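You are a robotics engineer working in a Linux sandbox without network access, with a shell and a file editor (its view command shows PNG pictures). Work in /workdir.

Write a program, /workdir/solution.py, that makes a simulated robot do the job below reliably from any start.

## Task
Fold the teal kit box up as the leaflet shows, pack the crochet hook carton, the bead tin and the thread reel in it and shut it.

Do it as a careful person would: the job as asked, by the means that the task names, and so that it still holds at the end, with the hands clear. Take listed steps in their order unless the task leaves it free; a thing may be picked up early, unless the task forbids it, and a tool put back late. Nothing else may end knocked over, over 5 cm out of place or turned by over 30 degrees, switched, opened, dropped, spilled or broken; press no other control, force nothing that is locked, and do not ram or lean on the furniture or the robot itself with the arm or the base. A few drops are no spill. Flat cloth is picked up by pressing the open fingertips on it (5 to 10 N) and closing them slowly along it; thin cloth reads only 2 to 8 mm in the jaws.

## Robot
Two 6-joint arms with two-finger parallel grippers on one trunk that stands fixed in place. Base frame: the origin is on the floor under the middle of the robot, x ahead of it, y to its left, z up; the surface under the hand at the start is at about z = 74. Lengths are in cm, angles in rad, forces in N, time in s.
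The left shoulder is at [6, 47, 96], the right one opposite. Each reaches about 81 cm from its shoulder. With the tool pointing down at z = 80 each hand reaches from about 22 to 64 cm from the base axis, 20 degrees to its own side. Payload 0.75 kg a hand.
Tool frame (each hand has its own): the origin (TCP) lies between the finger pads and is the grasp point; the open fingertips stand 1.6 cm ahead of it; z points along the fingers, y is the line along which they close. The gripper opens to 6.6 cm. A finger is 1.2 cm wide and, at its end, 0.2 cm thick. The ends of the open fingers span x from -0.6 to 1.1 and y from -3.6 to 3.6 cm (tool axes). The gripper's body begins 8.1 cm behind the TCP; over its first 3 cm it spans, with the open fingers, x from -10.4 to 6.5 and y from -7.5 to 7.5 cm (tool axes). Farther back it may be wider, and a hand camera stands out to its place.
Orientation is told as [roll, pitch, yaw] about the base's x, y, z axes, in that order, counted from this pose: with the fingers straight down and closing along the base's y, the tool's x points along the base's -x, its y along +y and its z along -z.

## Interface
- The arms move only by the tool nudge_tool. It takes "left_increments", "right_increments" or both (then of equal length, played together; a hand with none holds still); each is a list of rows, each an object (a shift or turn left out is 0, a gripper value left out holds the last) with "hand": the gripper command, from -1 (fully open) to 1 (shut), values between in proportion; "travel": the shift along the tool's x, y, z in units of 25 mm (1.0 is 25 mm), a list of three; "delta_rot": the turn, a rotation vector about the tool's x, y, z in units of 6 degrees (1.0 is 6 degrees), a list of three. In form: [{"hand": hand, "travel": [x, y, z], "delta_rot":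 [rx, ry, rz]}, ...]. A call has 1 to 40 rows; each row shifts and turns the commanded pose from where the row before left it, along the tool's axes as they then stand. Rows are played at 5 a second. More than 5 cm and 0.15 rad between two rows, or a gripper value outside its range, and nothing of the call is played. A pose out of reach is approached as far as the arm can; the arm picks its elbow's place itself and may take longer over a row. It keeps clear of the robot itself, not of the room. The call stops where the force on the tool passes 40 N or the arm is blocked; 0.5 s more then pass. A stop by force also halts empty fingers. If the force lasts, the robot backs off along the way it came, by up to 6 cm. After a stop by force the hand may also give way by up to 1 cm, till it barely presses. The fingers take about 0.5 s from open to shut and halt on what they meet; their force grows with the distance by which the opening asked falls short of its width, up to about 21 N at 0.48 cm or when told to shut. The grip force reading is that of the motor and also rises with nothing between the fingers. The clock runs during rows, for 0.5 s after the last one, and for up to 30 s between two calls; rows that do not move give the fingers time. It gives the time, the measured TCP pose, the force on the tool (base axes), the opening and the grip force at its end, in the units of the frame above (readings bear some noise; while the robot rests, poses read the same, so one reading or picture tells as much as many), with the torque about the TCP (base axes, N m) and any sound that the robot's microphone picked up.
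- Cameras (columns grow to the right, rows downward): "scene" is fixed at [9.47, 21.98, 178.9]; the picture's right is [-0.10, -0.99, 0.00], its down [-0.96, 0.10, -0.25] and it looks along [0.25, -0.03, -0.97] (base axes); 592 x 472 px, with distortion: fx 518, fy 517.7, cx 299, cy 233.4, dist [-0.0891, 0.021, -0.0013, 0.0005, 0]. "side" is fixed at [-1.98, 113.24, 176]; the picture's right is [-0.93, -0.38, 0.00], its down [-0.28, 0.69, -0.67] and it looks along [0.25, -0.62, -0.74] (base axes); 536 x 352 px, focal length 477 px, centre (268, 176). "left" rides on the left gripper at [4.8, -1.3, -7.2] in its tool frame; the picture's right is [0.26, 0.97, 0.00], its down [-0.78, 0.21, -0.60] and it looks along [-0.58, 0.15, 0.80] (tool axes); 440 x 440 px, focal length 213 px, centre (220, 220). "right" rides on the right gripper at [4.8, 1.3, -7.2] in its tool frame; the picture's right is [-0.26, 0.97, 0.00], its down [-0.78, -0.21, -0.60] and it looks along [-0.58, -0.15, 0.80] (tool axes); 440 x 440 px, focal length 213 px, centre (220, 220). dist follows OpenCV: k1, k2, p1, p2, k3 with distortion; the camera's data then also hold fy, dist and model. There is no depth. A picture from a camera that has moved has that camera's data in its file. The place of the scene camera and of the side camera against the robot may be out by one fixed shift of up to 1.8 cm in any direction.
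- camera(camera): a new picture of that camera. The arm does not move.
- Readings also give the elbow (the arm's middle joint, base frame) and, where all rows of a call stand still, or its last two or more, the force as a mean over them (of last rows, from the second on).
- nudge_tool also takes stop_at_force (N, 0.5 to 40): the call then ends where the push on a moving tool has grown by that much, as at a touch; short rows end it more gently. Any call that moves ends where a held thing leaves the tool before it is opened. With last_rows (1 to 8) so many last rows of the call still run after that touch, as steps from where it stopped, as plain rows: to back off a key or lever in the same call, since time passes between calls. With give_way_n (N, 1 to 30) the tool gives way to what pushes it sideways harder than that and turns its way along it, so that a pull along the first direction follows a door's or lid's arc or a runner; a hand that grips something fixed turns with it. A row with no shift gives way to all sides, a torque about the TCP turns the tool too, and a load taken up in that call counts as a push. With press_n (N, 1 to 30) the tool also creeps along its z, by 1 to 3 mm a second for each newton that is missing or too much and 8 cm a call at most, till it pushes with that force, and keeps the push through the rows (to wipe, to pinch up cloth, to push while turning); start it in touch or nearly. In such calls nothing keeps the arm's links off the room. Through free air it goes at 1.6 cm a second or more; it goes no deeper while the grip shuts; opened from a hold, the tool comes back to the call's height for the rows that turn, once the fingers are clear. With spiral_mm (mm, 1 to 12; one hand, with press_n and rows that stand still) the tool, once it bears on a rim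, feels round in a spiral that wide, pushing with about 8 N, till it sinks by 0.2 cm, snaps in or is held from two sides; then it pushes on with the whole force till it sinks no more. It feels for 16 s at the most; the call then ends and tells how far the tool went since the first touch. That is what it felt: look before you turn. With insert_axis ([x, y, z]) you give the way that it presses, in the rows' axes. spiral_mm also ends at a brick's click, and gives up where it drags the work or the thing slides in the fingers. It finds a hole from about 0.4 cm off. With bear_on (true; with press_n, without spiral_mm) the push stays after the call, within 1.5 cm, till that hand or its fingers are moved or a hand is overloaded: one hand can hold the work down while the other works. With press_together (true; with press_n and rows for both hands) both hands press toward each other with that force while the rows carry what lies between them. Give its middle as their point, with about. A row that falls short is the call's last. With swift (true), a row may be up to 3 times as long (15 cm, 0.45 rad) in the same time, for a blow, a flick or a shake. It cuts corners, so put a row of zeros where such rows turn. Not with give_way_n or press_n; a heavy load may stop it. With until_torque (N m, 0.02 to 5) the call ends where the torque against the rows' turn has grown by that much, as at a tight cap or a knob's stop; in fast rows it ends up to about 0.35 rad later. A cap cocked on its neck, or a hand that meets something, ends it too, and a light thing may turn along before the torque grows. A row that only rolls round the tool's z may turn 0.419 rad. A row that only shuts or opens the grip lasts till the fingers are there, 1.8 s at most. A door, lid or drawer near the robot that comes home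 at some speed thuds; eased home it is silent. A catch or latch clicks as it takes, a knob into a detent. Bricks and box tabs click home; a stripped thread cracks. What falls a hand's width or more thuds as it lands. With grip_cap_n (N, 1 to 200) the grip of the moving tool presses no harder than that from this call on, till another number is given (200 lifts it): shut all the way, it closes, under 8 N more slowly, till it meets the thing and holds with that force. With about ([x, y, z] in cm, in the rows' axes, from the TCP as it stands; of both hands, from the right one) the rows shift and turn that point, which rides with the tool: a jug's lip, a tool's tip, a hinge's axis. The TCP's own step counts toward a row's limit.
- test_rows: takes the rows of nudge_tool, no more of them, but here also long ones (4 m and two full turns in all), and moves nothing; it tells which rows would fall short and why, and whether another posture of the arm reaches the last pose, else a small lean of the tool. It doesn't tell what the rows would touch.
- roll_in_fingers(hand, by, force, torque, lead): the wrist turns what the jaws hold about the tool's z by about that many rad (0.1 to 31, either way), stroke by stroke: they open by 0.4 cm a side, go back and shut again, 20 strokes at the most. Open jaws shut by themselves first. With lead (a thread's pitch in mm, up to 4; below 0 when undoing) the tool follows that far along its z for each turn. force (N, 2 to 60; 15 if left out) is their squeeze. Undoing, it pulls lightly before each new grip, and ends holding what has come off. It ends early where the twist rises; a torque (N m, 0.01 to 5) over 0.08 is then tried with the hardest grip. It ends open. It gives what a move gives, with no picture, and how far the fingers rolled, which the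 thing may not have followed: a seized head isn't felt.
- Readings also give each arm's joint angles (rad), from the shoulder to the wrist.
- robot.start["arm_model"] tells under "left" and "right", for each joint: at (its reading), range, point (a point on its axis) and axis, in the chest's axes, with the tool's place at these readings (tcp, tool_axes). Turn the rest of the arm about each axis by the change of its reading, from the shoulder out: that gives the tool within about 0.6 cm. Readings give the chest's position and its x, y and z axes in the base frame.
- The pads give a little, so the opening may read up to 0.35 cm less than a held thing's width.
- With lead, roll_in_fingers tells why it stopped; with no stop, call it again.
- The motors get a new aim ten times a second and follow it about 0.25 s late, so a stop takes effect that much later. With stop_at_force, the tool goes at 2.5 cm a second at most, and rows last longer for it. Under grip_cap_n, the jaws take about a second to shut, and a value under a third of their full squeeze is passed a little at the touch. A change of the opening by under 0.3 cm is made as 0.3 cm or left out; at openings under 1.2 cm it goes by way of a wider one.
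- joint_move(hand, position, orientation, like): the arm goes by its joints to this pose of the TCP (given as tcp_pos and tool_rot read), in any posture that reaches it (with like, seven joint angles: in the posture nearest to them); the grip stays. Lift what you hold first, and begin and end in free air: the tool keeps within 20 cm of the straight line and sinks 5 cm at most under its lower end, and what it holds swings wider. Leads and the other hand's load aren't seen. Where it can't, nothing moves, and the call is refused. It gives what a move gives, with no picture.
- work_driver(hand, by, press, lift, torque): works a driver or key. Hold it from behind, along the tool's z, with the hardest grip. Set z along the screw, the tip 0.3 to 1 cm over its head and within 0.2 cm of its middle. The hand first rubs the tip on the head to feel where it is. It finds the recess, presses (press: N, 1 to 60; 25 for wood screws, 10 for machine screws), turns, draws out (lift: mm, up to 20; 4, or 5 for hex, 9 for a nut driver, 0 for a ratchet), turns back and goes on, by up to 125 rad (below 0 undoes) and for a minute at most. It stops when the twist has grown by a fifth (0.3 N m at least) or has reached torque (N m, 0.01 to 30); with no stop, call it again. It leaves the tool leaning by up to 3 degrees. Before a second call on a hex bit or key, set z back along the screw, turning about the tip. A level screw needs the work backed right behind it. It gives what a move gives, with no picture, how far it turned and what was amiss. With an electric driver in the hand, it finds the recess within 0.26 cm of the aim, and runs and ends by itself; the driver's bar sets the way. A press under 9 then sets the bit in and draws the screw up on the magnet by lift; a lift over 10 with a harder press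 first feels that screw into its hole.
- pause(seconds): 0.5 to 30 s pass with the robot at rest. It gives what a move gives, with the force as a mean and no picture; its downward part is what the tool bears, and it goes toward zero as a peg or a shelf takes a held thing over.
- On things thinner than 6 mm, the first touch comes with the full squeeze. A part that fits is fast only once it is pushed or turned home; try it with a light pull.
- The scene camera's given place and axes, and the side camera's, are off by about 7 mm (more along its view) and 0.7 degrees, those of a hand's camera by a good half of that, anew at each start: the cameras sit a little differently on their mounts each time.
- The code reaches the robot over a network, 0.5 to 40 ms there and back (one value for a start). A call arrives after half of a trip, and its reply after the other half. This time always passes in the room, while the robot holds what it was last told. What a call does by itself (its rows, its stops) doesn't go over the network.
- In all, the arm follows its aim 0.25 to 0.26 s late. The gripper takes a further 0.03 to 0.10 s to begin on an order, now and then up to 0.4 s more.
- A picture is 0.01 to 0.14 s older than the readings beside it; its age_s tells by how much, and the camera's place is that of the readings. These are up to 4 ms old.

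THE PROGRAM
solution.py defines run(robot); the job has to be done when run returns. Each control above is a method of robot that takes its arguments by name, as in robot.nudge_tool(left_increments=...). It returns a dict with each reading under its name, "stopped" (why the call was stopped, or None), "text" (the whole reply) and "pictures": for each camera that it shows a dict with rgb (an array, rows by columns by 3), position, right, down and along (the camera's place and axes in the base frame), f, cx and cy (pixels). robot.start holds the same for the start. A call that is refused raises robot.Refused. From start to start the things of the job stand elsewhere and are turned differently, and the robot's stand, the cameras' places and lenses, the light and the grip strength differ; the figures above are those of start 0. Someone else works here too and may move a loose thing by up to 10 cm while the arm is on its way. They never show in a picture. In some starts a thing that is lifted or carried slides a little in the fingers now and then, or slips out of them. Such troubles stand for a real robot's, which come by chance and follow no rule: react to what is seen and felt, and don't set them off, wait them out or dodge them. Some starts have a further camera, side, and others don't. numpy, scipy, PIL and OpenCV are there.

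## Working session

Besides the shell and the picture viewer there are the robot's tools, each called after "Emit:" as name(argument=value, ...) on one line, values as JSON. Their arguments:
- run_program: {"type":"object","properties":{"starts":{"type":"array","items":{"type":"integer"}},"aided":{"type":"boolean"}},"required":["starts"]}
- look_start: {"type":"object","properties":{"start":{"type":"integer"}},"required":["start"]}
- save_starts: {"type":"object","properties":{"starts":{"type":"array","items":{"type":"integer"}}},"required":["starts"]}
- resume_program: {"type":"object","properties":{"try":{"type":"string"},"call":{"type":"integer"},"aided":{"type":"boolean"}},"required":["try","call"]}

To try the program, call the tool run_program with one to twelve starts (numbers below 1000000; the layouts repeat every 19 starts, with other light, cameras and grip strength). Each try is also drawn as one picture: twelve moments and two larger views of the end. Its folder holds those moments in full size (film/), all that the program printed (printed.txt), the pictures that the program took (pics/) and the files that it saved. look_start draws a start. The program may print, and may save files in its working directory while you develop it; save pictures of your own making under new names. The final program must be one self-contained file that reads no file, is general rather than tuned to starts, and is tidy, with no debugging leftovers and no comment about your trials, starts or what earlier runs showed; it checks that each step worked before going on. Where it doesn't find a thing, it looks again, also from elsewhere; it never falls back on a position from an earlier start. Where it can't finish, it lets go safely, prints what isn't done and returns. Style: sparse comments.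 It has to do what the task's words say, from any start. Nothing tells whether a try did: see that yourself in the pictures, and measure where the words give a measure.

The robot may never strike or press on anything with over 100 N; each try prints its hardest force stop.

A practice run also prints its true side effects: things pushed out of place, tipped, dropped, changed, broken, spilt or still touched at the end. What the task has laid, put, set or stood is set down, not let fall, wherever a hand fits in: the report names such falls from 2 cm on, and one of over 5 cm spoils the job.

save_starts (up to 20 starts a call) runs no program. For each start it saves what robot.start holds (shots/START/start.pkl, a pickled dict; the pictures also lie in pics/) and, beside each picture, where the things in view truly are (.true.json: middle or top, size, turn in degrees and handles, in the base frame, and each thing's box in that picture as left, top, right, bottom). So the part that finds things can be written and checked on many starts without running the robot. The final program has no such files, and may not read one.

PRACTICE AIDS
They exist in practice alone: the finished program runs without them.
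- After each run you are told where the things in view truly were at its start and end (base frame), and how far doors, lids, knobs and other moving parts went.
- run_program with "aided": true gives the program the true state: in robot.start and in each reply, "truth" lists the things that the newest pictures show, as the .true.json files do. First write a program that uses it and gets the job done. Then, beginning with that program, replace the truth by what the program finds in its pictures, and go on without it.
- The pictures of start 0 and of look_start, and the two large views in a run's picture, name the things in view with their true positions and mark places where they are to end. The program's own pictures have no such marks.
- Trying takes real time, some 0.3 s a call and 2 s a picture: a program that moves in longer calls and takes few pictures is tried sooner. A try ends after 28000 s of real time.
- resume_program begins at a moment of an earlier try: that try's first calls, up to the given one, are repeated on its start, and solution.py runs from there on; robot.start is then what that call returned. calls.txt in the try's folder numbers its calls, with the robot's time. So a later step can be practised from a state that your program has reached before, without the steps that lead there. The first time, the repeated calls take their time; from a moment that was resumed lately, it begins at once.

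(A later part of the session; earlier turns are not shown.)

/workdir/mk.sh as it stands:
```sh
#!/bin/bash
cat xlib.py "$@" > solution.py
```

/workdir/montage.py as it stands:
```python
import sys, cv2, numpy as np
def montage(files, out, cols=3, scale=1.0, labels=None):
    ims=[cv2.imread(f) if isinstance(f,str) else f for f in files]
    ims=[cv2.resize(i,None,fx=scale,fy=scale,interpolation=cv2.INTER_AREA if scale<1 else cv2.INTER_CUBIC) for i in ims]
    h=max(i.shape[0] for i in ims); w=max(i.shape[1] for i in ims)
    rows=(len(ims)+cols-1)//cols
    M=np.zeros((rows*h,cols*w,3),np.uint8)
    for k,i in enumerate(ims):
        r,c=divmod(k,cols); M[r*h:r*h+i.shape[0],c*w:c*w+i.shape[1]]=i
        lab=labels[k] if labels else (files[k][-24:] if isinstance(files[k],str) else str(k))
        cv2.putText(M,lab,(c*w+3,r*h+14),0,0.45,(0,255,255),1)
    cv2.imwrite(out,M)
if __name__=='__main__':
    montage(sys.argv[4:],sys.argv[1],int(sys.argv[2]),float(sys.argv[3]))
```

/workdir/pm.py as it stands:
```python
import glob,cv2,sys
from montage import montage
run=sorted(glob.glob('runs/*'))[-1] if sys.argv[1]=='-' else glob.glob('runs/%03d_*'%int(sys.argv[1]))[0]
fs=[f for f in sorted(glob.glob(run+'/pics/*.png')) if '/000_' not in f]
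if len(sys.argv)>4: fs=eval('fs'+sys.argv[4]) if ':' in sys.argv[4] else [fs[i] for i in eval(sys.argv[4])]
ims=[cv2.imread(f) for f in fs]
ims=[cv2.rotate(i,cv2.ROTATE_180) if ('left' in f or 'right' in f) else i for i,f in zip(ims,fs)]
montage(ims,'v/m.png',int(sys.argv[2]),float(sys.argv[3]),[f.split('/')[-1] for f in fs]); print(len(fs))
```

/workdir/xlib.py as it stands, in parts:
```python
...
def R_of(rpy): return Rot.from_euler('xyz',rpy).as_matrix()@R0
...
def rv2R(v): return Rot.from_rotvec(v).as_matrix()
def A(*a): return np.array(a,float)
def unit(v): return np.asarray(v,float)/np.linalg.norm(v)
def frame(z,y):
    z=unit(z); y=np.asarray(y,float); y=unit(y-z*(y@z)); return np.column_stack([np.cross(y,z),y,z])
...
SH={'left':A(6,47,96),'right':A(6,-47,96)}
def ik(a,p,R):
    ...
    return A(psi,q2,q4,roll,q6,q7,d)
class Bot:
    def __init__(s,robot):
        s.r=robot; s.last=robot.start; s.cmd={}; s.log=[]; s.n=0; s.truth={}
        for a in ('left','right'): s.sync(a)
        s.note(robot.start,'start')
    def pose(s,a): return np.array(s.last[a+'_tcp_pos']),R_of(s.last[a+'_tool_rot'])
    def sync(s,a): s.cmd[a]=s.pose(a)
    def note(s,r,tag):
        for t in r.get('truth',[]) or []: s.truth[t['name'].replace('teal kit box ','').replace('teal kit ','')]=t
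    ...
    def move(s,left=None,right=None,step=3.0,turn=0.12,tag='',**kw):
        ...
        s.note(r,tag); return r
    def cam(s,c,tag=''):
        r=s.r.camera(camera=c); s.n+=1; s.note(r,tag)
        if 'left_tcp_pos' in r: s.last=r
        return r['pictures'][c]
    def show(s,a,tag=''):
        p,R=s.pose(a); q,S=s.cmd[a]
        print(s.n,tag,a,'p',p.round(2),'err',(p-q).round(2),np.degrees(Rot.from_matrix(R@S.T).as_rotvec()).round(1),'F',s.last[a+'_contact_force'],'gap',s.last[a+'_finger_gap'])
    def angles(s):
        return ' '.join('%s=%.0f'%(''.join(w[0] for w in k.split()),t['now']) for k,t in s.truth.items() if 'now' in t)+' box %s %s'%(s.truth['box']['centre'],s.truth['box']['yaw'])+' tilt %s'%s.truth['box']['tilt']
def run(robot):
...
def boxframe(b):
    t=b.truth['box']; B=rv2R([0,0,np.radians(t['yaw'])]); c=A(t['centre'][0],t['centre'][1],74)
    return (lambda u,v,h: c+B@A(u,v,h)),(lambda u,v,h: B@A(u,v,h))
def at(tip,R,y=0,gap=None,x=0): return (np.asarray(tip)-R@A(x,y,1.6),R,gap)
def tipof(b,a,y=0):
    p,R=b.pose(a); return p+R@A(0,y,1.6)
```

Emit:
run_program(starts=[3,11], aided=true)

```text
start 3: the program ran to its end; ended at 78 s after 70 calls; force stops 0; side effects: none; picture: runs/008_start3/film.png
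truly, at the start (base frame, cm): teal kit box middle [38.4, 22.2, 74.1], turned 19.0 degrees; crochet hook carton middle [36.2, -20.3, 74.8], turned -15.0 degrees; teal kit box inside top [38.4, 22.3, 74.2], turned 19.0 degrees; bead tin middle [29.8, -10.9, 74.9], turned -96.0 degrees; thread reel middle [38.3, -8.7, 74.9], turned -57.0 degrees; teal kit box left front ear middle [31.5, 7.9, 74.1], turned to -0.0 degrees (shut 90.0, open 0.0); teal kit box left side middle [27.7, 18.4, 74.1], turned to -0.0 degrees (shut 90.0, open 0.0); teal kit box inner wall middle [44.1, 6.1, 74.1], turned to -0.0 degrees (shut 90.0, open 0.0); teal kit box front wall middle [42.1, 11.6, 74.1], turned to -0.0 degrees (shut 90.0, open 0.0); teal kit box wall top middle [43.1, 8.9, 74.1], turned to -0.0 degrees (shut 90.0, open 0.0); teal kit box left back ear middle [24.1, 28.9, 74.1], turned to 0.0 degrees (shut 90.0, open 0.0); teal kit box back wall middle [34.7, 32.7, 74.1], turned to -0.0 degrees (shut 90.0, open 0.0); teal kit box right front ear middle [52.7, 15.4, 74.1], turned to -0.0 degrees (shut 90.0, open 0.0); teal kit box right side middle [49.1, 25.9, 74.1], turned to -0.0 degrees (shut 90.0, open 0.0); teal kit box left lid wing middle [21.2, 39.8, 74.1], turned to 0.0 degrees (shut 90.0, open 0.0)
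truly, at the end (base frame, cm): teal kit box middle [38.4, 22.2, 74.1], turned 19.0 degrees; crochet hook carton middle [36.2, -20.3, 74.8], turned -15.0 degrees; teal kit box inside top [38.4, 22.3, 74.2], turned 19.0 degrees; bead tin middle [29.8, -10.9, 74.9], turned -96.0 degrees; thread reel middle [38.3, -8.7, 74.9], turned -57.0 degrees; teal kit box right side middle [49.1, 25.9, 74.1], turned to -0.0 degrees (shut 90.0, open 0.0); teal kit box right back ear middle [45.3, 36.4, 74.1], turned to 0.0 degrees (shut 90.0, open 0.0); teal kit box back wall middle [34.7, 32.7, 74.1], turned to -0.0 degrees (shut 90.0, open 0.0); teal kit box right front ear middle [52.7, 15.4, 74.1], turned to -0.0 degrees (shut 90.0, open 0.0); teal kit box right lid wing middle [40.8, 46.7, 74.1], turned to 0.0 degrees (shut 90.0, open 0.0); teal kit box lid middle [31.1, 42.9, 74.1], turned to 0.0 degrees (shut 90.0, open 0.0); teal kit box front wall middle [42.1, 11.6, 74.1], turned to -0.0 degrees (shut 90.0, open 0.0); kit box leaflet middle [74.9, 23.1, 87.3], turned -94.0 degrees; teal kit box wall top middle [43.1, 8.9, 74.1], turned to -0.0 degrees (shut 90.0, open 0.0); teal kit box left side middle [27.7, 18.4, 74.1], turned to -0.0 degrees (shut 90.0, open 0.0); teal kit box left back ear middle [24.1, 28.9, 74.1], turned to 0.0 degrees (shut 90.0, open 0.0)
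truly, parts that move: teal kit box left front ear turns from 90 (shut) to 0 (open) degrees: -0 at the start, -0 to -0 on the way, -0 at the end; teal kit box left side turns from 90 (shut) to 0 (open) degrees: -0 at the start, -0 to -0 on the way, -0 at the end; teal kit box inner wall turns from 90 (shut) to 0 (open) degrees: -0 at the start, -0 to -0 on the way, -0 at the end; teal kit box front wall turns from 90 (shut) to 0 (open) degrees: -0 at the start, -0 to -0 on the way, -0 at the end; teal kit box wall top turns from 90 (shut) to 0 (open) degrees: -0 at the start, -0 to -0 on the way, -0 at the end; teal kit box left back ear turns from 90 (shut) to 0 (open) degrees: 0 at the start, 0 to 0 on the way, 0 at the end; teal kit box back wall turns from 90 (shut) to 0 (open) degrees: -0 at the start, -0 to -0 on the way, -0 at the end; teal kit box right front ear turns from 90 (shut) to 0 (open) degrees: -0 at the start, -0 to -0 on the way, -0 at the end

start 11: the program ran to its end; ended at 78 s after 70 calls; force stops 0; side effects: none; picture: runs/008_start11/film.png
truly, at the start (base frame, cm): teal kit box middle [47.6, 15.3, 74.1], turned 19.0 degrees; crochet hook carton middle [45.4, -16.0, 74.8], turned -11.0 degrees; teal kit box inside top [47.5, 15.4, 74.2], turned 19.0 degrees; bead tin middle [24.9, -7.3, 74.9], turned -88.0 degrees; thread reel middle [39.7, -7.4, 74.9], turned -57.0 degrees; teal kit box left side middle [36.9, 11.6, 74.1], turned to -0.0 degrees (shut 90.0, open 0.0); teal kit box left back ear middle [33.3, 22.1, 74.1], turned to 0.0 degrees (shut 90.0, open 0.0); teal kit box left front ear middle [40.6, 1.1, 74.1], turned to -0.0 degrees (shut 90.0, open 0.0); teal kit box left lid wing middle [30.4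, 33.0, 74.1], turned to 0.0 degrees (shut 90.0, open 0.0); teal kit box back wall middle [43.9, 25.9, 74.1], turned to -0.0 degrees (shut 90.0, open 0.0); teal kit box front wall middle [51.2, 4.8, 74.1], turned to -0.0 degrees (shut 90.0, open 0.0); teal kit box inner wall middle [53.2, -0.7, 74.1], turned to -0.0 degrees (shut 90.0, open 0.0); teal kit box wall top middle [52.2, 2.0, 74.1], turned to -0.0 degrees (shut 90.0, open 0.0); teal kit box lid middle [40.4, 36.1, 74.1], turned to 0.0 degrees (shut 90.0, open 0.0)
truly, at the end (base frame, cm): teal kit box middle [47.6, 15.3, 74.1], turned 19.0 degrees; crochet hook carton middle [45.4, -16.0, 74.8], turned -11.0 degrees; teal kit box inside top [47.5, 15.4, 74.2], turned 19.0 degrees; bead tin middle [24.9, -7.3, 74.9], turned -88.0 degrees; thread reel middle [39.7, -7.4, 74.9], turned -57.0 degrees; teal kit box back wall middle [43.9, 25.9, 74.1], turned to -0.0 degrees (shut 90.0, open 0.0); teal kit box right back ear middle [54.6, 29.5, 74.1], turned to 0.0 degrees (shut 90.0, open 0.0); teal kit box lid middle [40.4, 36.1, 74.1], turned to 0.0 degrees (shut 90.0, open 0.0); teal kit box right lid wing middle [50.0, 39.8, 74.1], turned to 0.0 degrees (shut 90.0, open 0.0); teal kit box right side middle [58.3, 19.0, 74.1], turned to -0.0 degrees (shut 90.0, open 0.0); teal kit box left lid wing middle [30.4, 33.0, 74.1], turned to 0.0 degrees (shut 90.0, open 0.0); teal kit box left back ear middle [33.3, 22.1, 74.1], turned to 0.0 degrees (shut 90.0, open 0.0); teal kit box lid flap middle [36.9, 45.9, 74.1], turned to 0.0 degrees (shut 90.0, open 0.0); teal kit box left side middle [36.9, 11.6, 74.1], turned to -0.0 degrees (shut 90.0, open 0.0); kit box leaflet middle [74.8, 23.0, 87.3], turned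 -82.0 degrees; teal kit box front wall middle [51.2, 4.8, 74.1], turned to -0.0 degrees (shut 90.0, open 0.0)
truly, parts that move: teal kit box left side turns from 90 (shut) to 0 (open) degrees: -0 at the start, -0 to -0 on the way, -0 at the end; teal kit box left back ear turns from 90 (shut) to 0 (open) degrees: 0 at the start, 0 to 0 on the way, 0 at the end; teal kit box left front ear turns from 90 (shut) to 0 (open) degrees: -0 at the start, -0 to -0 on the way, -0 at the end; teal kit box left lid wing turns from 90 (shut) to 0 (open) degrees: 0 at the start, 0 to 0 on the way, 0 at the end; teal kit box back wall turns from 90 (shut) to 0 (open) degrees: -0 at the start, -0 to -0 on the way, -0 at the end; teal kit box front wall turns from 90 (shut) to 0 (open) degrees: -0 at the start, -0 to -0 on the way, -0 at the end; teal kit box inner wall turns from 90 (shut) to 0 (open) degrees: -0 at the start, -0 to -0 on the way, -0 at the end; teal kit box wall top turns from 90 (shut) to 0 (open) degrees: -0 at the start, -0 to -0 on the way, -0 at the end
```

```bash
cd /workdir; cat > fr.py <<'E'
from xlib import *
import sys
try:
    import matplotlib; print('mpl')
except Exception as e: print('no mpl')
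np.set_printoptions(precision=4,suppress=True,linewidth=150)
W=np.full((4*200,6*300,3),255,np.uint8);row=0
for run in ('008_start3','008_start11'):
    L=pickle.load(open(f'runs/{run}/log.pkl','rb'))
    for a in ('left','right'):
        Qm=np.array([ik(a,A(*r[a+'_tcp_pos']),R_of(r[a+'_tool_rot']))[:6] for r in L])
        Qc=np.array([ik(a,*r['cmd'][a])[:6] for r in L])
        E=Qm-Qc; dq=np.diff(Qm,axis=0); E=E[1:]
        print(run,a)
        for j in range(6):
            up=dq[:,j]>.004; dn=dq[:,j]<-.004
            print('  j',j,'up %.4f %.4f dn %.4f %.4f'%(E[up,j].mean(),E[up,j].std(),E[dn,j].mean(),E[dn,j].std()))
            g=Qm[1:,1] if j in(0,1) else Qm[1:,1]+Qm[1:,2]
            for k in range(len(E)):
                x=int(j*300+10+280*(g[k]-g.min())/np.ptp(g)); y=int(row*200+100-E[k,j]*2000)
                cv2.circle(W,(x,y),2,(0,0,255) if up[k] else (255,0,0) if dn[k] else (0,180,0),-1)
            cv2.line(W,(j*300,row*200+100),(j*300+290,row*200+100),(0,0,0))
        row+=1
cv2.imwrite('v/m.png',W)
E
python3 fr.py
```

```text
no mpl
008_start3 left
  j 0 up -0.0014 0.0031 dn 0.0041 0.0031
  j 1 up -0.0140 0.0056 dn 0.0221 0.0085
  j 2 up -0.0072 0.0051 dn 0.0092 0.0068
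  j 3 up -0.0138 0.0047 dn -0.0049 0.0063
  j 4 up -0.0033 0.0070 dn 0.0057 0.0052
  j 5 up 0.0028 0.0053 dn 0.0103 0.0067
008_start3 right
  j 0 up -0.0016 0.0025 dn 0.0034 0.0023
  j 1 up -0.0147 0.0070 dn 0.0231 0.0063
  j 2 up -0.0074 0.0114 dn 0.0085 0.0113
  j 3 up 0.0002 0.0047 dn 0.0063 0.0046
  j 4 up -0.0072 0.0077 dn 0.0027 0.0061
  j 5 up -0.0035 0.0044 dn 0.0045 0.0049
008_start11 left
  j 0 up -0.0022 0.0032 dn 0.0036 0.0026
  j 1 up -0.0104 0.0063 dn 0.0192 0.0077
  j 2 up -0.0077 0.0046 dn 0.0087 0.0072
  j 3 up -0.0114 0.0048 dn -0.0032 0.0054
  j 4 up -0.0035 0.0052 dn 0.0038 0.0063
  j 5 up 0.0008 0.0053 dn 0.0072 0.0064
008_start11 right
  j 0 up -0.0013 0.0022 dn 0.0041 0.0019
  j 1 up -0.0106 0.0061 dn 0.0240 0.0107
  j 2 up -0.0093 0.0074 dn 0.0079 0.0093
  j 3 up 0.0005 0.0039 dn 0.0062 0.0045
  j 4 up -0.0074 0.0058 dn 0.0038 0.0044
  j 5 up -0.0048 0.0029 dn 0.0047 0.0043
```

View /workdir/v/m.png

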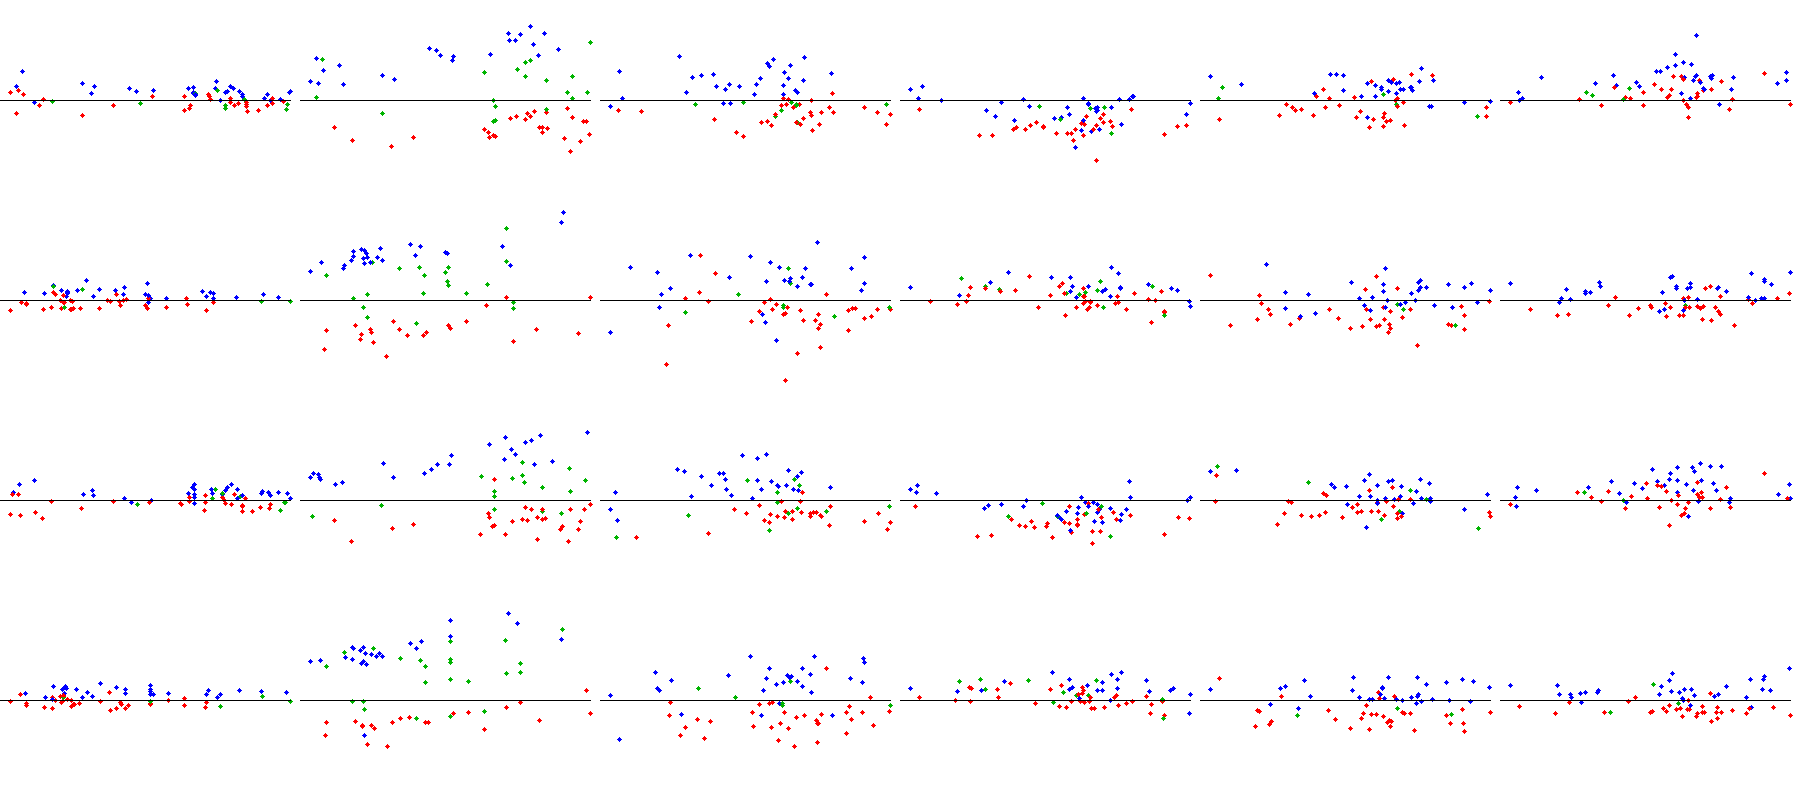

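```bash
cd /workdir; python3 - <<'E'
s=open('xlib.py').read()
s=s.replace("class Bot:","""def fk(a,q):
    psi,q2,q4,roll,q6,q7=q[:6]; el=np.pi/2-q2-np.arctan2(6,30); up=A(0,0,1)
    e=A(np.cos(psi),np.sin(psi),0); n=A(-e[1],e[0],0)
    f=e*np.cos(el-q4)+up*np.sin(el-q4); dn=np.cross(n,f)
    w=SH[a]+30.594*(e*np.cos(el)+up*np.sin(el))+30*f
    z=f*np.cos(q6)+np.sin(q6)*(dn*np.cos(roll)+n*np.sin(roll)); n6=unit(np.cross(f,z))
    y=n6*np.cos(q7)+np.cross(z,n6)*np.sin(q7)
    return w+20*z,np.column_stack([np.cross(y,z),y,z])
def loads(q):
    el=np.pi/2-q[1]-np.arctan2(6,30); r1=np.cos(el); r2=np.cos(el-q[2])
    r3=np.cos(el-q[2])*np.cos(q[4])+np.sin(el-q[2])*np.sin(q[4])*np.cos(q[3])
    return r1,r2,r3
class Bot:""")
open('xlib.py','w').write(s)
E
cat > fr2.py <<'E'
from xlib import *
from scipy.optimize import least_squares
np.set_printoptions(precision=4,suppress=True,linewidth=150)
data=[]
for run in ('008_start3','008_start11'):
    L=pickle.load(open(f'runs/{run}/log.pkl','rb'))
    for a in ('left','right'):
        Qm=np.array([ik(a,A(*r[a+'_tcp_pos']),R_of(r[a+'_tool_rot']))[:6] for r in L])
        path=[]
        for r0,r1 in zip(L,L[1:]):
            (p,R),(q,S)=r0['cmd'][a],r1['cmd'][a]; rv=Rot.from_matrix(R.T@S).as_rotvec()
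            path.append([ik(a,p+(q-p)*t,R@rv2R(rv*t))[:6] for t in np.linspace(.125,1,8)])
        path=np.array(path); ld=np.array([[loads(q) for q in seg] for seg in path])
        data.append((Qm,path,ld))
        p,R=fk(a,Qm[5]); assert np.allclose(p,L[5][a+'_tcp_pos'],atol=1e-6)
for j in range(6):
    def res(x):
        out=[]
        for k,(Qm,path,ld) in enumerate(data):
            q=Qm[0,j]
            g={1:ld[...,0]+.6*ld[...,1]+.15*ld[...,2],2:ld[...,1]+.25*ld[...,2]}.get(j,ld[...,2])
            for i in range(len(path)):
                for t in range(8):
                    c=path[i,t,j]+x[4+k]
                    q=min(max(q,c+x[0]+x[1]*g[i,t]),c+x[2]+x[3]*g[i,t])
                out.append(q-Qm[i+1,j])
        return np.r_[out,x[4:]*1.]
    r=least_squares(res,A(-.01,0,.01,0,0,0,0,0)); print(j,r.x,'rms',r.fun.std())
E
python3 fr2.py
```

```text
0 [-0.0017  0.001   0.004   0.0014  0.0001 -0.0001 -0.0004  0.0004] rms 0.00252353305725256
1 [-0.0267  0.0136 -0.0007  0.0257  0.0005 -0.0023  0.0008  0.001 ] rms 0.005046826306543213
2 [-0.0173  0.0105  0.0032  0.0063  0.0001  0.0004 -0.0002 -0.0004] rms 0.007368041209802489
3 [-0.0071 -0.0044  0.0012 -0.0042 -0.0063  0.0053 -0.0045  0.0055] rms 0.004485915590673579
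4 [-0.0055  0.0006  0.0047  0.0014  0.0019 -0.0017  0.001  -0.0012] rms 0.0058359939274201965
5 [-0.0008  0.0048  0.0073  0.0042  0.0033 -0.0018  0.0008 -0.0023] rms 0.004805979165438829
```

```bash
cd /workdir; python3 - <<'E'
from xlib import *
np.set_printoptions(precision=1,suppress=True,linewidth=170,formatter={'float':lambda v:'%5.0f'%v})
Ls=[pickle.load(open(f'runs/{run}/log.pkl','rb')) for run in ('008_start3','008_start11')]
a='right'
for k in range(1,32):
    out=[]
    for L in Ls:
        r=L[k]; qm=ik(a,A(*r[a+'_tcp_pos']),R_of(r[a+'_tool_rot']))[:6]; qc=ik(a,*r['cmd'][a])[:6]; qp=ik(a,*L[k-1]['cmd'][a])[:6]
        out.append((qm-qc)*1000)
    print(k,(qc-qp)*1000,out[0],out[1], '%.2f'%qc[2])
E
```

```text
1 [ -109   620  -413  -407   341  -294] [    1   -21    22     9   -12     4] [    3    -1    -7     5     2    -1] 0.79
2 [    8   -15    39     4    10   -62] [   -1    -4     4     5    -9     9] [   -3    14   -10     5    -8     4] 0.83
3 [  -72    -5   -14    37   -70  -110] [    3    -1    22     4    -8     7] [    3    18     6     1    -4     5] 0.82
4 [  -21   -27    52    10   -24    13] [    4    17    13     5    -7     1] [    1    38   -11     8     2    -6] 0.87
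5 [  -22   -38    27   -36   -33    16] [    4    27    -1    14     3    -3] [    5    43   -19     9    10    -6] 0.89
6 [   45  -643   802  -130  -624  -328] [   -1    19    -5     7     1    12] [    3    20    -1     6     0    13] 1.70
7 [   16   -37    31   -58    -7   115] [   -5    14     0    11    -5    -4] [   -1    19    -2    10     0    -3] 1.73
8 [  -23    90  -119    46   106    25] [    4   -25    22     2   -14    -3] [    3   -18    22     5   -14    -6] 1.61
9 [   25    -1   -45    -5    52    88] [   -2   -15    11    12    -5    -8] [   -2   -11    12    10    -5    -1] 1.56
10 [    7   -28    73   -33   -94    37] [   -2    12   -11    11     9    -4] [   -3    17    -6    14     5    -6] 1.64
11 [  236   186    -0   289  -116  -229] [   -5   -15     3    -5     6     4] [    0   -22    16    -2     8     7] 1.64
12 [  -41   -46   110    24  -135   -20] [    4    21    -9    -6     6     9] [    6    18    -6    -1    10     5] 1.75
13 [  -11    31    14   -58   -34   -53] [    4    -9    -8     6     8     8] [    3   -18     1     5    -1     5] 1.76
14 [  -31   -13   -31   126    54  -126] [    3     3     8    -6    -8     1] [    6    -5    19    -8   -16    12] 1.73
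15 [   65    33   -17    -6    51    -6] [   -5   -16     5     4    -3     1] [   -0   -13     9     0    -5     5] 1.71
16 [    7   129  -269  -301   339  1104] [   -0   -18    11     4    -9   -10] [    4    -9     7     5    -6    -6] 1.44
17 [  -39    59   -87    45   115   -69] [    3   -18    11    -1    -6     6] [    5   -11    12    -4   -11     5] 1.36
18 [   19   -21    50     6     2    36] [   -0     3   -10    -4    -5    -3] [   -4     9    -8    -4    -7    -6] 1.41
19 [  -43    -7    36    15   -42   -16] [    6    12   -14    -1     9     6] [    3    17   -12    -3     3     3] 1.44
20 [   63   -65   120   -71   -98    55] [   -1    28   -15     8     8     0] [   -5    28   -17    10     9    -7] 1.56
21 [   22   304  -469   259   124    67] [    1    -3   -11    -8     5    -2] [    1   -15    11    -4    -3    -6] 1.09
22 [   27    -7    72    -9   -69     1] [   -2     8   -40     4    16    -3] [   -3    -6   -14     2    11    -0] 1.17
23 [   38    74  -109   -18   124   -31] [    2     1   -20     1    12     7] [   -1    -4    -2     1     1     4] 1.06
24 [   -9   -16    55    12    17   -29] [    2    19   -27    -3     6     0] [    3    13   -23    -4     2     2] 1.11
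25 [   15   -18    51   -34   -21    33] [   -5    36   -24     6    10    -7] [   -4    30   -21     6    11    -4] 1.16
26 [  -84  -312   466  -315  -817  -623] [    5    22    -5    -3     5    14] [    6    26    -6    -7     6    16] 1.63
27 [   23    35    -3   -46    36    68] [    3   -12    -4    -1    -1     3] [   -4    -9    -3     3    -6    -8] 1.62
28 [   32    42  -144    42   225   -53] [    0   -16    16   -11   -13    13] [   -3   -11    11    -7   -12    10] 1.48
29 [   38   -64   101  -113   -39    92] [   -3    27    -5     5    -1     1] [   -2    29   -13     6     9    -4] 1.58
30 [   29     7   -53    14    80   -31] [   -1    16    21    -8   -15    10] [   -1    20    21    -9   -12    10] 1.53
31 [ -539   142  -540   487   702  -663] [    1   -14     6     6    -7     0] [    3    -7    10     6   -11     1] 0.99
```

```bash
cd /workdir; python3 - <<'E'
s=open('xlib.py').read()
s=s.replace("class Bot:","""def band(q):
    r1,r2,r3=loads(q); g1=r1+.6*r2+.15*r3; g2=r2+.25*r3
    return A(-.002,-.0267+.0136*g1,-.0173+.0105*g2,-.004,-.0055,-.004),A(.004,-.0007+.0257*g1,.0032+.0063*g2,.004,.0047,.004)
def wrap(x): return (x+np.pi)%(2*np.pi)-np.pi
class Bot:""")
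s=s.replace("    def cam(s,","""    def go(s,left=None,right=None,step=2.0,turn=0.08,tag='',**kw):
        W={}
        for a,way in (('left',left),('right',right)):
            if not way: continue
            p,R=s.des.get(a) or s.pose(a); qp=ik(a,*s.pose(a))[:6]; out=[]
            e=np.clip(wrap(qp-ik(a,*s.cmd[a])[:6]),*band(qp)) if ik(a,*s.cmd[a]) is not None else np.zeros(6)
            first=True
            for w in way:
                q,S=np.array(w[0],float),w[1]; rv=Rot.from_matrix(R.T@S).as_rotvec()
                n=int(max(1,np.ceil(np.linalg.norm(q-p)/step-1e-6),np.ceil(np.linalg.norm(rv)/turn-1e-6)))
                for k in range(1,n+1):
                    j=ik(a,p+(q-p)*k/n,R@rv2R(rv*k/n))
                    if j is None or j[1]>1.21 or j[4]<.15 or j[4]>2.15: raise RuntimeError('unreachable %s %s %s'%(a,q,j))
                    j=j[:6]; lo,hi=band(j)
                    if first and a in s.des: qp=ik(a,p,R)[:6]
                    first=False
                    e=np.clip(e-wrap(j-qp)*8,lo,hi); qp=j
                    out.append(fk(a,j-e)+(w[2] if len(w)>2 else None,))
                p,R=q,S
            W[a]=out; s.des[a]=(p,R)
        return s.move(step=4.9,turn=.145,tag=tag,**W,**kw)
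    def cam(s,""")
s=s.replace("s.cmd={};","s.cmd={}; s.des={};").replace("    def sync(s,a): s.cmd[a]=s.pose(a)","    def sync(s,a): s.cmd[a]=s.pose(a); s.des.pop(a,None)")
s=s.replace("q,S=s.cmd[a]\n        print","q,S=s.des.get(a) or s.cmd[a]\n        print")
s=s.replace("""        return ' '.join('%s=%.0f'%(''.join(w[0] for w in k.split()),t['now']) for k,t in s.truth.items() if 'now' in t)+""","""        return ' '.join('%s=%.0f'%(''.join(w[0] for w in k.split()),t['now']) for k,t in s.truth.items() if abs(t.get('now',0))>.5)+""")
open('xlib.py','w').write(s)
E
cat > e2.py <<'E'
def job(b):
    P,D=boxframe(b)
    RR=frame(D(0,.8,-1),D(0,1,0))
    b.go(right=[at(P(-1,-5,8),RR,0,0),at(P(-1,-5,1.5),RR,0,0)]); b.show('right')
    b.go(right=[at(P(-1,-5,-1.2),RR,0,0)],step=.6); b.show('right'); print(tipof(b,'right'))
    for tilt in (55,40,20,0):
        t=np.radians(tilt)
        RL=frame(D(np.sin(t),0,-np.cos(t)),D(-1,0,0))
        b.go(left=[at(P(-16,4,10),RL,3.3,6.6),at(P(-16,4,1.5),RL,3.3)]); b.show('left',tilt)
        b.go(left=[at(P(-16,4,-.5),RL,3.3)],step=.5); b.show('left'); print(tipof(b,'left',3.3))
        b.cam('left')
        for u in (-14,-13.3):
            b.go(left=[at(P(u,4,-.5),RL,3.3)],step=.3); b.show('left'); print(b.angles())
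        b.go(left=[at(P(-13.,4,.5),RL,3.3),at(P(-12.6,4,2),RL,3.3)],step=.3); b.show('left'); b.cam('left'); print(b.angles())
        b.go(left=[at(P(-17,4,3),RL,3.3)]); print(b.angles())
        P,D=boxframe(b)
E
./mk.sh e2.py
```

```text
(no output)
```

Emit:
run_program(starts=[5], aided=true)

```text
start 5: the program ran to its end; ended at 42 s after 34 calls; force stops 0; side effects: kit box is still touched; picture: runs/009_start5/film.png
truly, at the start (base frame, cm): teal kit box middle [46.8, 6.6, 74.1], turned -1.0 degrees; crochet hook carton middle [41.3, -33.9, 74.8], turned -35.0 degrees; teal kit box inside top [46.8, 6.7, 74.2], turned -1.0 degrees; bead tin middle [33.6, -22.1, 74.9], turned -60.0 degrees; thread reel middle [55.9, -17.4, 74.9], turned -78.0 degrees; teal kit box left side middle [35.5, 6.8, 74.1], turned to -0.0 degrees (shut 90.0, open 0.0); teal kit box left front ear middle [35.3, -4.3, 74.1], turned to -0.0 degrees (shut 90.0, open 0.0); teal kit box left back ear middle [35.7, 17.9, 74.1], turned to 0.0 degrees (shut 90.0, open 0.0); teal kit box front wall middle [46.6, -4.6, 74.1], turned to -0.0 degrees (shut 90.0, open 0.0); teal kit box inner wall middle [46.4, -10.4, 74.1], turned to -0.0 degrees (shut 90.0, open 0.0); teal kit box wall top middle [46.5, -7.5, 74.1], turned to -0.0 degrees (shut 90.0, open 0.0); teal kit box back wall middle [47.0, 17.8, 74.1], turned to -0.0 degrees (shut 90.0, open 0.0); teal kit box left lid wing middle [36.8, 29.1, 74.1], turned to 0.0 degrees (shut 90.0, open 0.0); teal kit box right side middle [58.1, 6.4, 74.1], turned to -0.0 degrees (shut 90.0, open 0.0); teal kit box lid middle [47.2, 28.6, 74.1], turned to 0.0 degrees (shut 90.0, open 0.0); teal kit box right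 front ear middle [57.8, -4.8, 74.1], turned to -0.0 degrees (shut 90.0, open 0.0)
truly, at the end (base frame, cm): teal kit box middle [48.4, 6.7, 74.1], turned -4.0 degrees; crochet hook carton middle [41.3, -33.9, 74.8], turned -35.0 degrees; teal kit box inside top [48.4, 6.8, 74.2], turned -4.0 degrees; bead tin middle [33.6, -22.1, 74.9], turned -60.0 degrees; thread reel middle [55.9, -17.4, 74.9], turned -78.0 degrees; teal kit box front wall middle [47.5, -4.4, 74.1], turned to 0.1 degrees (shut 90.0, open 0.0); teal kit box left side middle [37.1, 7.5, 74.1], turned to 0.1 degrees (shut 90.0, open 0.0); teal kit box wall top middle [47.3, -7.4, 74.1], turned to -0.0 degrees (shut 90.0, open 0.0); teal kit box left back ear middle [37.9, 18.6, 74.1], turned to 0.1 degrees (shut 90.0, open 0.0); teal kit box inner wall middle [47.1, -10.3, 74.1], turned to -0.0 degrees (shut 90.0, open 0.0); teal kit box left front ear middle [36.3, -3.6, 74.1], turned to 0.1 degrees (shut 90.0, open 0.0); teal kit box right front ear middle [58.8, -5.3, 74.1], turned to 0.0 degrees (shut 90.0, open 0.0); teal kit box right side middle [59.6, 5.8, 74.1], turned to 0.1 degrees (shut 90.0, open 0.0); teal kit box back wall middle [49.2, 17.8, 74.1], turned to 0.0 degrees (shut 90.0, open 0.0); teal kit box left lid wing middle [39.7, 29.8, 74.1], turned to 0.1 degrees (shut 90.0, open 0.0); teal kit box right back ear middle [60.4, 16.9, 74.1], turned to 0.0 degrees (shut 90.0, open 0.0)
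truly, parts that move: teal kit box left side turns from 90 (shut) to 0 (open) degrees: -0 at the start, -0 to 0.1 on the way, 0.1 at the end; teal kit box left front ear turns from 90 (shut) to 0 (open) degrees: -0 at the start, -0 to 0.1 on the way, 0.1 at the end; teal kit box left back ear turns from 90 (shut) to 0 (open) degrees: 0 at the start, 0 to 0.1 on the way, 0.1 at the end; teal kit box front wall turns from 90 (shut) to 0 (open) degrees: -0 at the start, -0 to 0.1 on the way, 0.1 at the end; teal kit box inner wall turns from 90 (shut) to 0 (open) degrees: -0 at the start, -0 to -0 on the way, -0 at the end; teal kit box wall top turns from 90 (shut) to 0 (open) degrees: -0 at the start, -0 to -0 on the way, -0 at the end; teal kit box back wall turns from 90 (shut) to 0 (open) degrees: -0 at the start, -0 to 0.1 on the way, 0 at the end; teal kit box left lid wing turns from 90 (shut) to 0 (open) degrees: 0 at the start, 0 to 0.1 on the way, 0.1 at the end
r [0. 0. 0.] [0. 0. 0.] F [-3.1, 8.9, 2.0] gap 6.59
[29.70774156 12.01016761 84.06668448]
   >> 14 None ['left hand out of reach, approached as far as the arm can: row 2 (row 2: joint 6 at its end (1 is at the shoulder); short by 0.5 cm and 0.017 rad)']
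14  left p [31.18 11.04 86.38] err [0. 0. 0.] [0. 0. 0.] F [-3.0, 5.7, 2.0] gap 6.59
 box [47.2, 7.2, 74.1] -1.0 tilt 0
   >> 15 None ['left hand out of reach, approached as far as the arm can: row 2 (row 2: joint 6 at its end (1 is at the shoulder); short by 0.4 cm and 0.017 rad)']
15  left p [31.35 11.21 85.63] err [0. 0. 0.] [0. 0. 0.] F [-5.1, 8.5, 1.5] gap 6.59
 box [47.2, 7.2, 74.1] -1.0 tilt 0
   >> 16 None ['left hand out of reach, approached as far as the arm can: row 2 (row 2: joint 6 at its end (1 is at the shoulder); short by 0.3 cm and 0.017 rad)']
16  left p [31.66 11.18 85.  ] err [0. 0. 0.] [0. 0. 0.] F [-4.7, 9.3, 3.8] gap 6.59
 box [47.2, 7.2, 74.1] -1.0 tilt 0
   >> 18 None ['left hand out of reach, approached as far as the arm can: row 1 (row 1: joint 6 at its end (1 is at the shoulder); short by 1.6 cm and 0.052 rad)']
 box [47.2, 7.2, 74.1] -1.0 tilt 0
19 20 left p [33.92 11.66 77.81] err [ 0.09  0.23 -0.32] [0.6 0.2 0.3] F [0.6, -3.2, 5.0] gap 6.59
20  left p [33.93 11.65 76.59] err [0.1  0.22 0.46] [ 0.8 -0.  -0. ] F [-8.6, 10.7, 22.8] gap 6.59
[31.37713338 11.73228917 73.95825144]
22  left p [35.24 10.86 76.58] err [-0.59 -0.54  0.45] [-0.1  0.1 -0.5] F [-16.3, 11.4, 18.2] gap 6.59
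 box [47.2, 7.2, 74.1] -1.0 tilt 0
23  left p [35.99 10.74 76.58] err [-0.54 -0.65  0.45] [-0.3  0.1 -0.5] F [-16.3, 10.8, 17.4] gap 6.59
 box [47.2, 7.2, 74.1] -1.0 tilt 0
24  left p [37.34 11.44 78.34] err [ 0.11  0.07 -0.29] [0.  0.3 0.3] F [-1.0, 1.0, -7.1] gap 6.59
 box [47.3, 7.3, 74.1] -1.0 tilt 0
 box [47.3, 7.3, 74.1] -1.0 tilt 0
27 0 left p [34.75 11.81 76.7 ] err [ 0.08  0.29 -0.4 ] [0.3 0.5 0.1] F [-0.2, 0.1, 3.6] gap 6.59
28  left p [34.75 11.68 75.62] err [0.08 0.16 0.52] [0.  0.3 0.7] F [-9.0, 13.0, 18.7] gap 6.55
[31.44209685 11.6991739  74.03651993]
30  left p [36.21 10.99 75.61] err [-0.46 -0.5   0.51] [-0.1  0.3 -0.3] F [-18.3, 12.5, 16.1] gap 6.47
 box [47.7, 7.0, 74.1] -2.0 tilt 0
31  left p [37.01 10.96 75.61] err [-0.36 -0.51  0.51] [-0.1  0.3 -0.3] F [-19.0, 12.2, 15.8] gap 6.44
 box [48.3, 6.7, 74.1] -4.0 tilt 0
32  left p [38.28 11.49 77.24] err [ 0.21  0.03 -0.36] [ 0.4  0.3 -0. ] F [-1.0, 0.2, -7.2] gap 6.59
 box [48.4, 6.7, 74.1] -4.0 tilt 0
 box [48.4, 6.7, 74.1] -4.0 tilt 0
```

```bash
cd /workdir; python3 pm.py - 4 0.8 [:8]
```

```text
8
```

View /workdir/v/m.png

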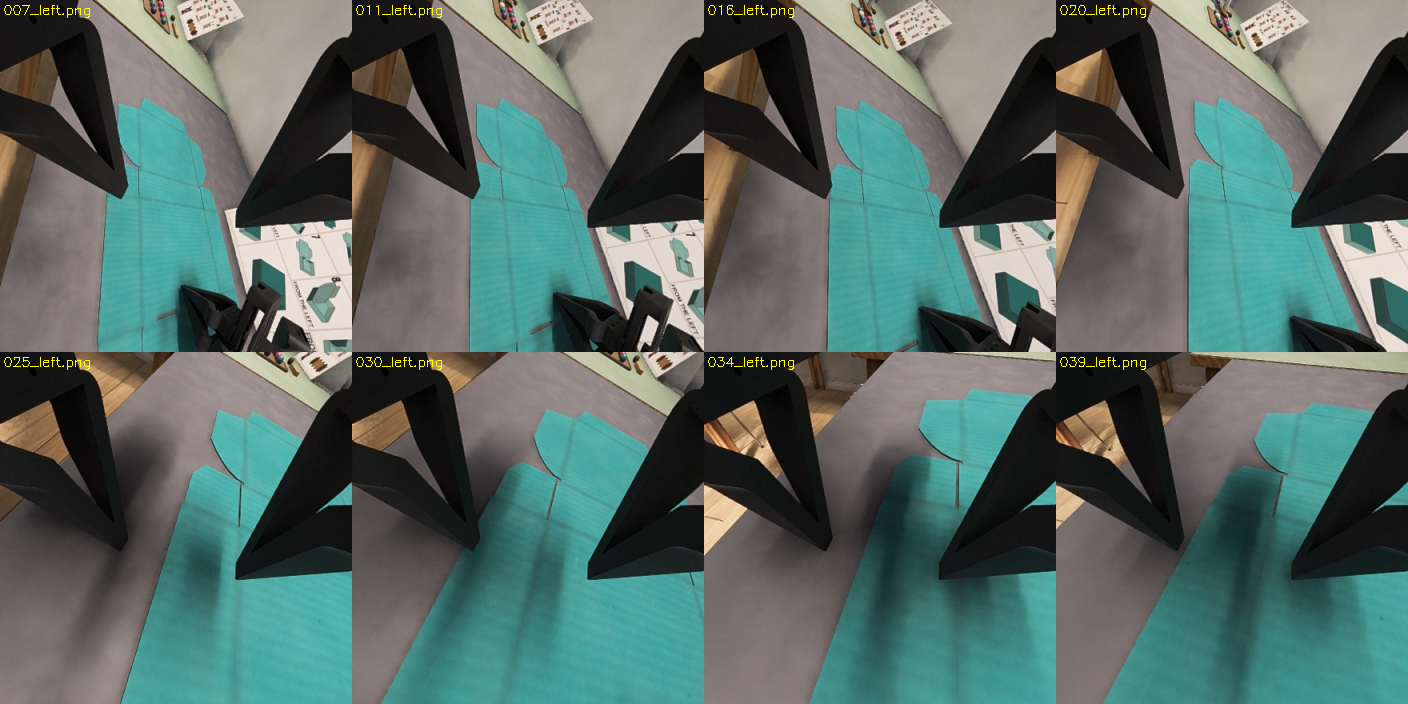

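```bash
cd /workdir; sed -i 's/if j is None or j\[1\]>1.21 or j\[4\]<.15 or j\[4\]>2.15:/if j is None or j[1]>1.21 or j[4]<.15 or j[4]>2.15 or abs(j[5])>3.0:/' xlib.py
cat > e2.py <<'E'
def job(b):
    P,D=boxframe(b)
    RR=frame(D(0,.6,-1),D(0,1,0))
    b.go(right=[at(P(0,-5,8),RR,0,0),at(P(0,-5,1.5),RR,0,0)])
    b.go(right=[at(P(0,-5,-1.2),RR,0,0)],step=.6); b.show('right')
    for tilt in (50,30,10):
        P,D=boxframe(b)
        t=np.radians(tilt)
        RL=frame(D(np.sin(t),0,-np.cos(t)),D(1,0,0))
        b.go(left=[at(P(-16,2,10),RL,-3.3,6.6),at(P(-16,2,1.5),RL,-3.3)])
        b.go(left=[at(P(-16,2,-.3),RL,-3.3)],step=.5); b.show('left',tilt)
        b.cam('left'); c0=A(*b.truth['box']['centre'])
        for u in np.arange(-14,-11,.4):
            b.go(left=[at(P(u,2,-.3),RL,-3.3)],step=.3); print(round(u,1),tipof(b,'left',-3.3).round(2),b.last['left_contact_force'],b.last['left_finger_gap'],b.angles())
            if np.linalg.norm(A(*b.truth['box']['centre'])-c0)>.15 or b.truth['left side']['now']>1: break
        b.cam('left')
        for du,h in ((.2,.2),(.4,.6),(.6,1.2),(1,2)):
            b.go(left=[at(P(u+du,2,h),RL,-3.3)],step=.3); print(tipof(b,'left',-3.3).round(2),b.angles())
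        b.cam('left')
        b.go(left=[at(P(-17,2,3),RL,-3.3)]); print(b.angles())
E
./mk.sh e2.py
```

```text
(no output)
```

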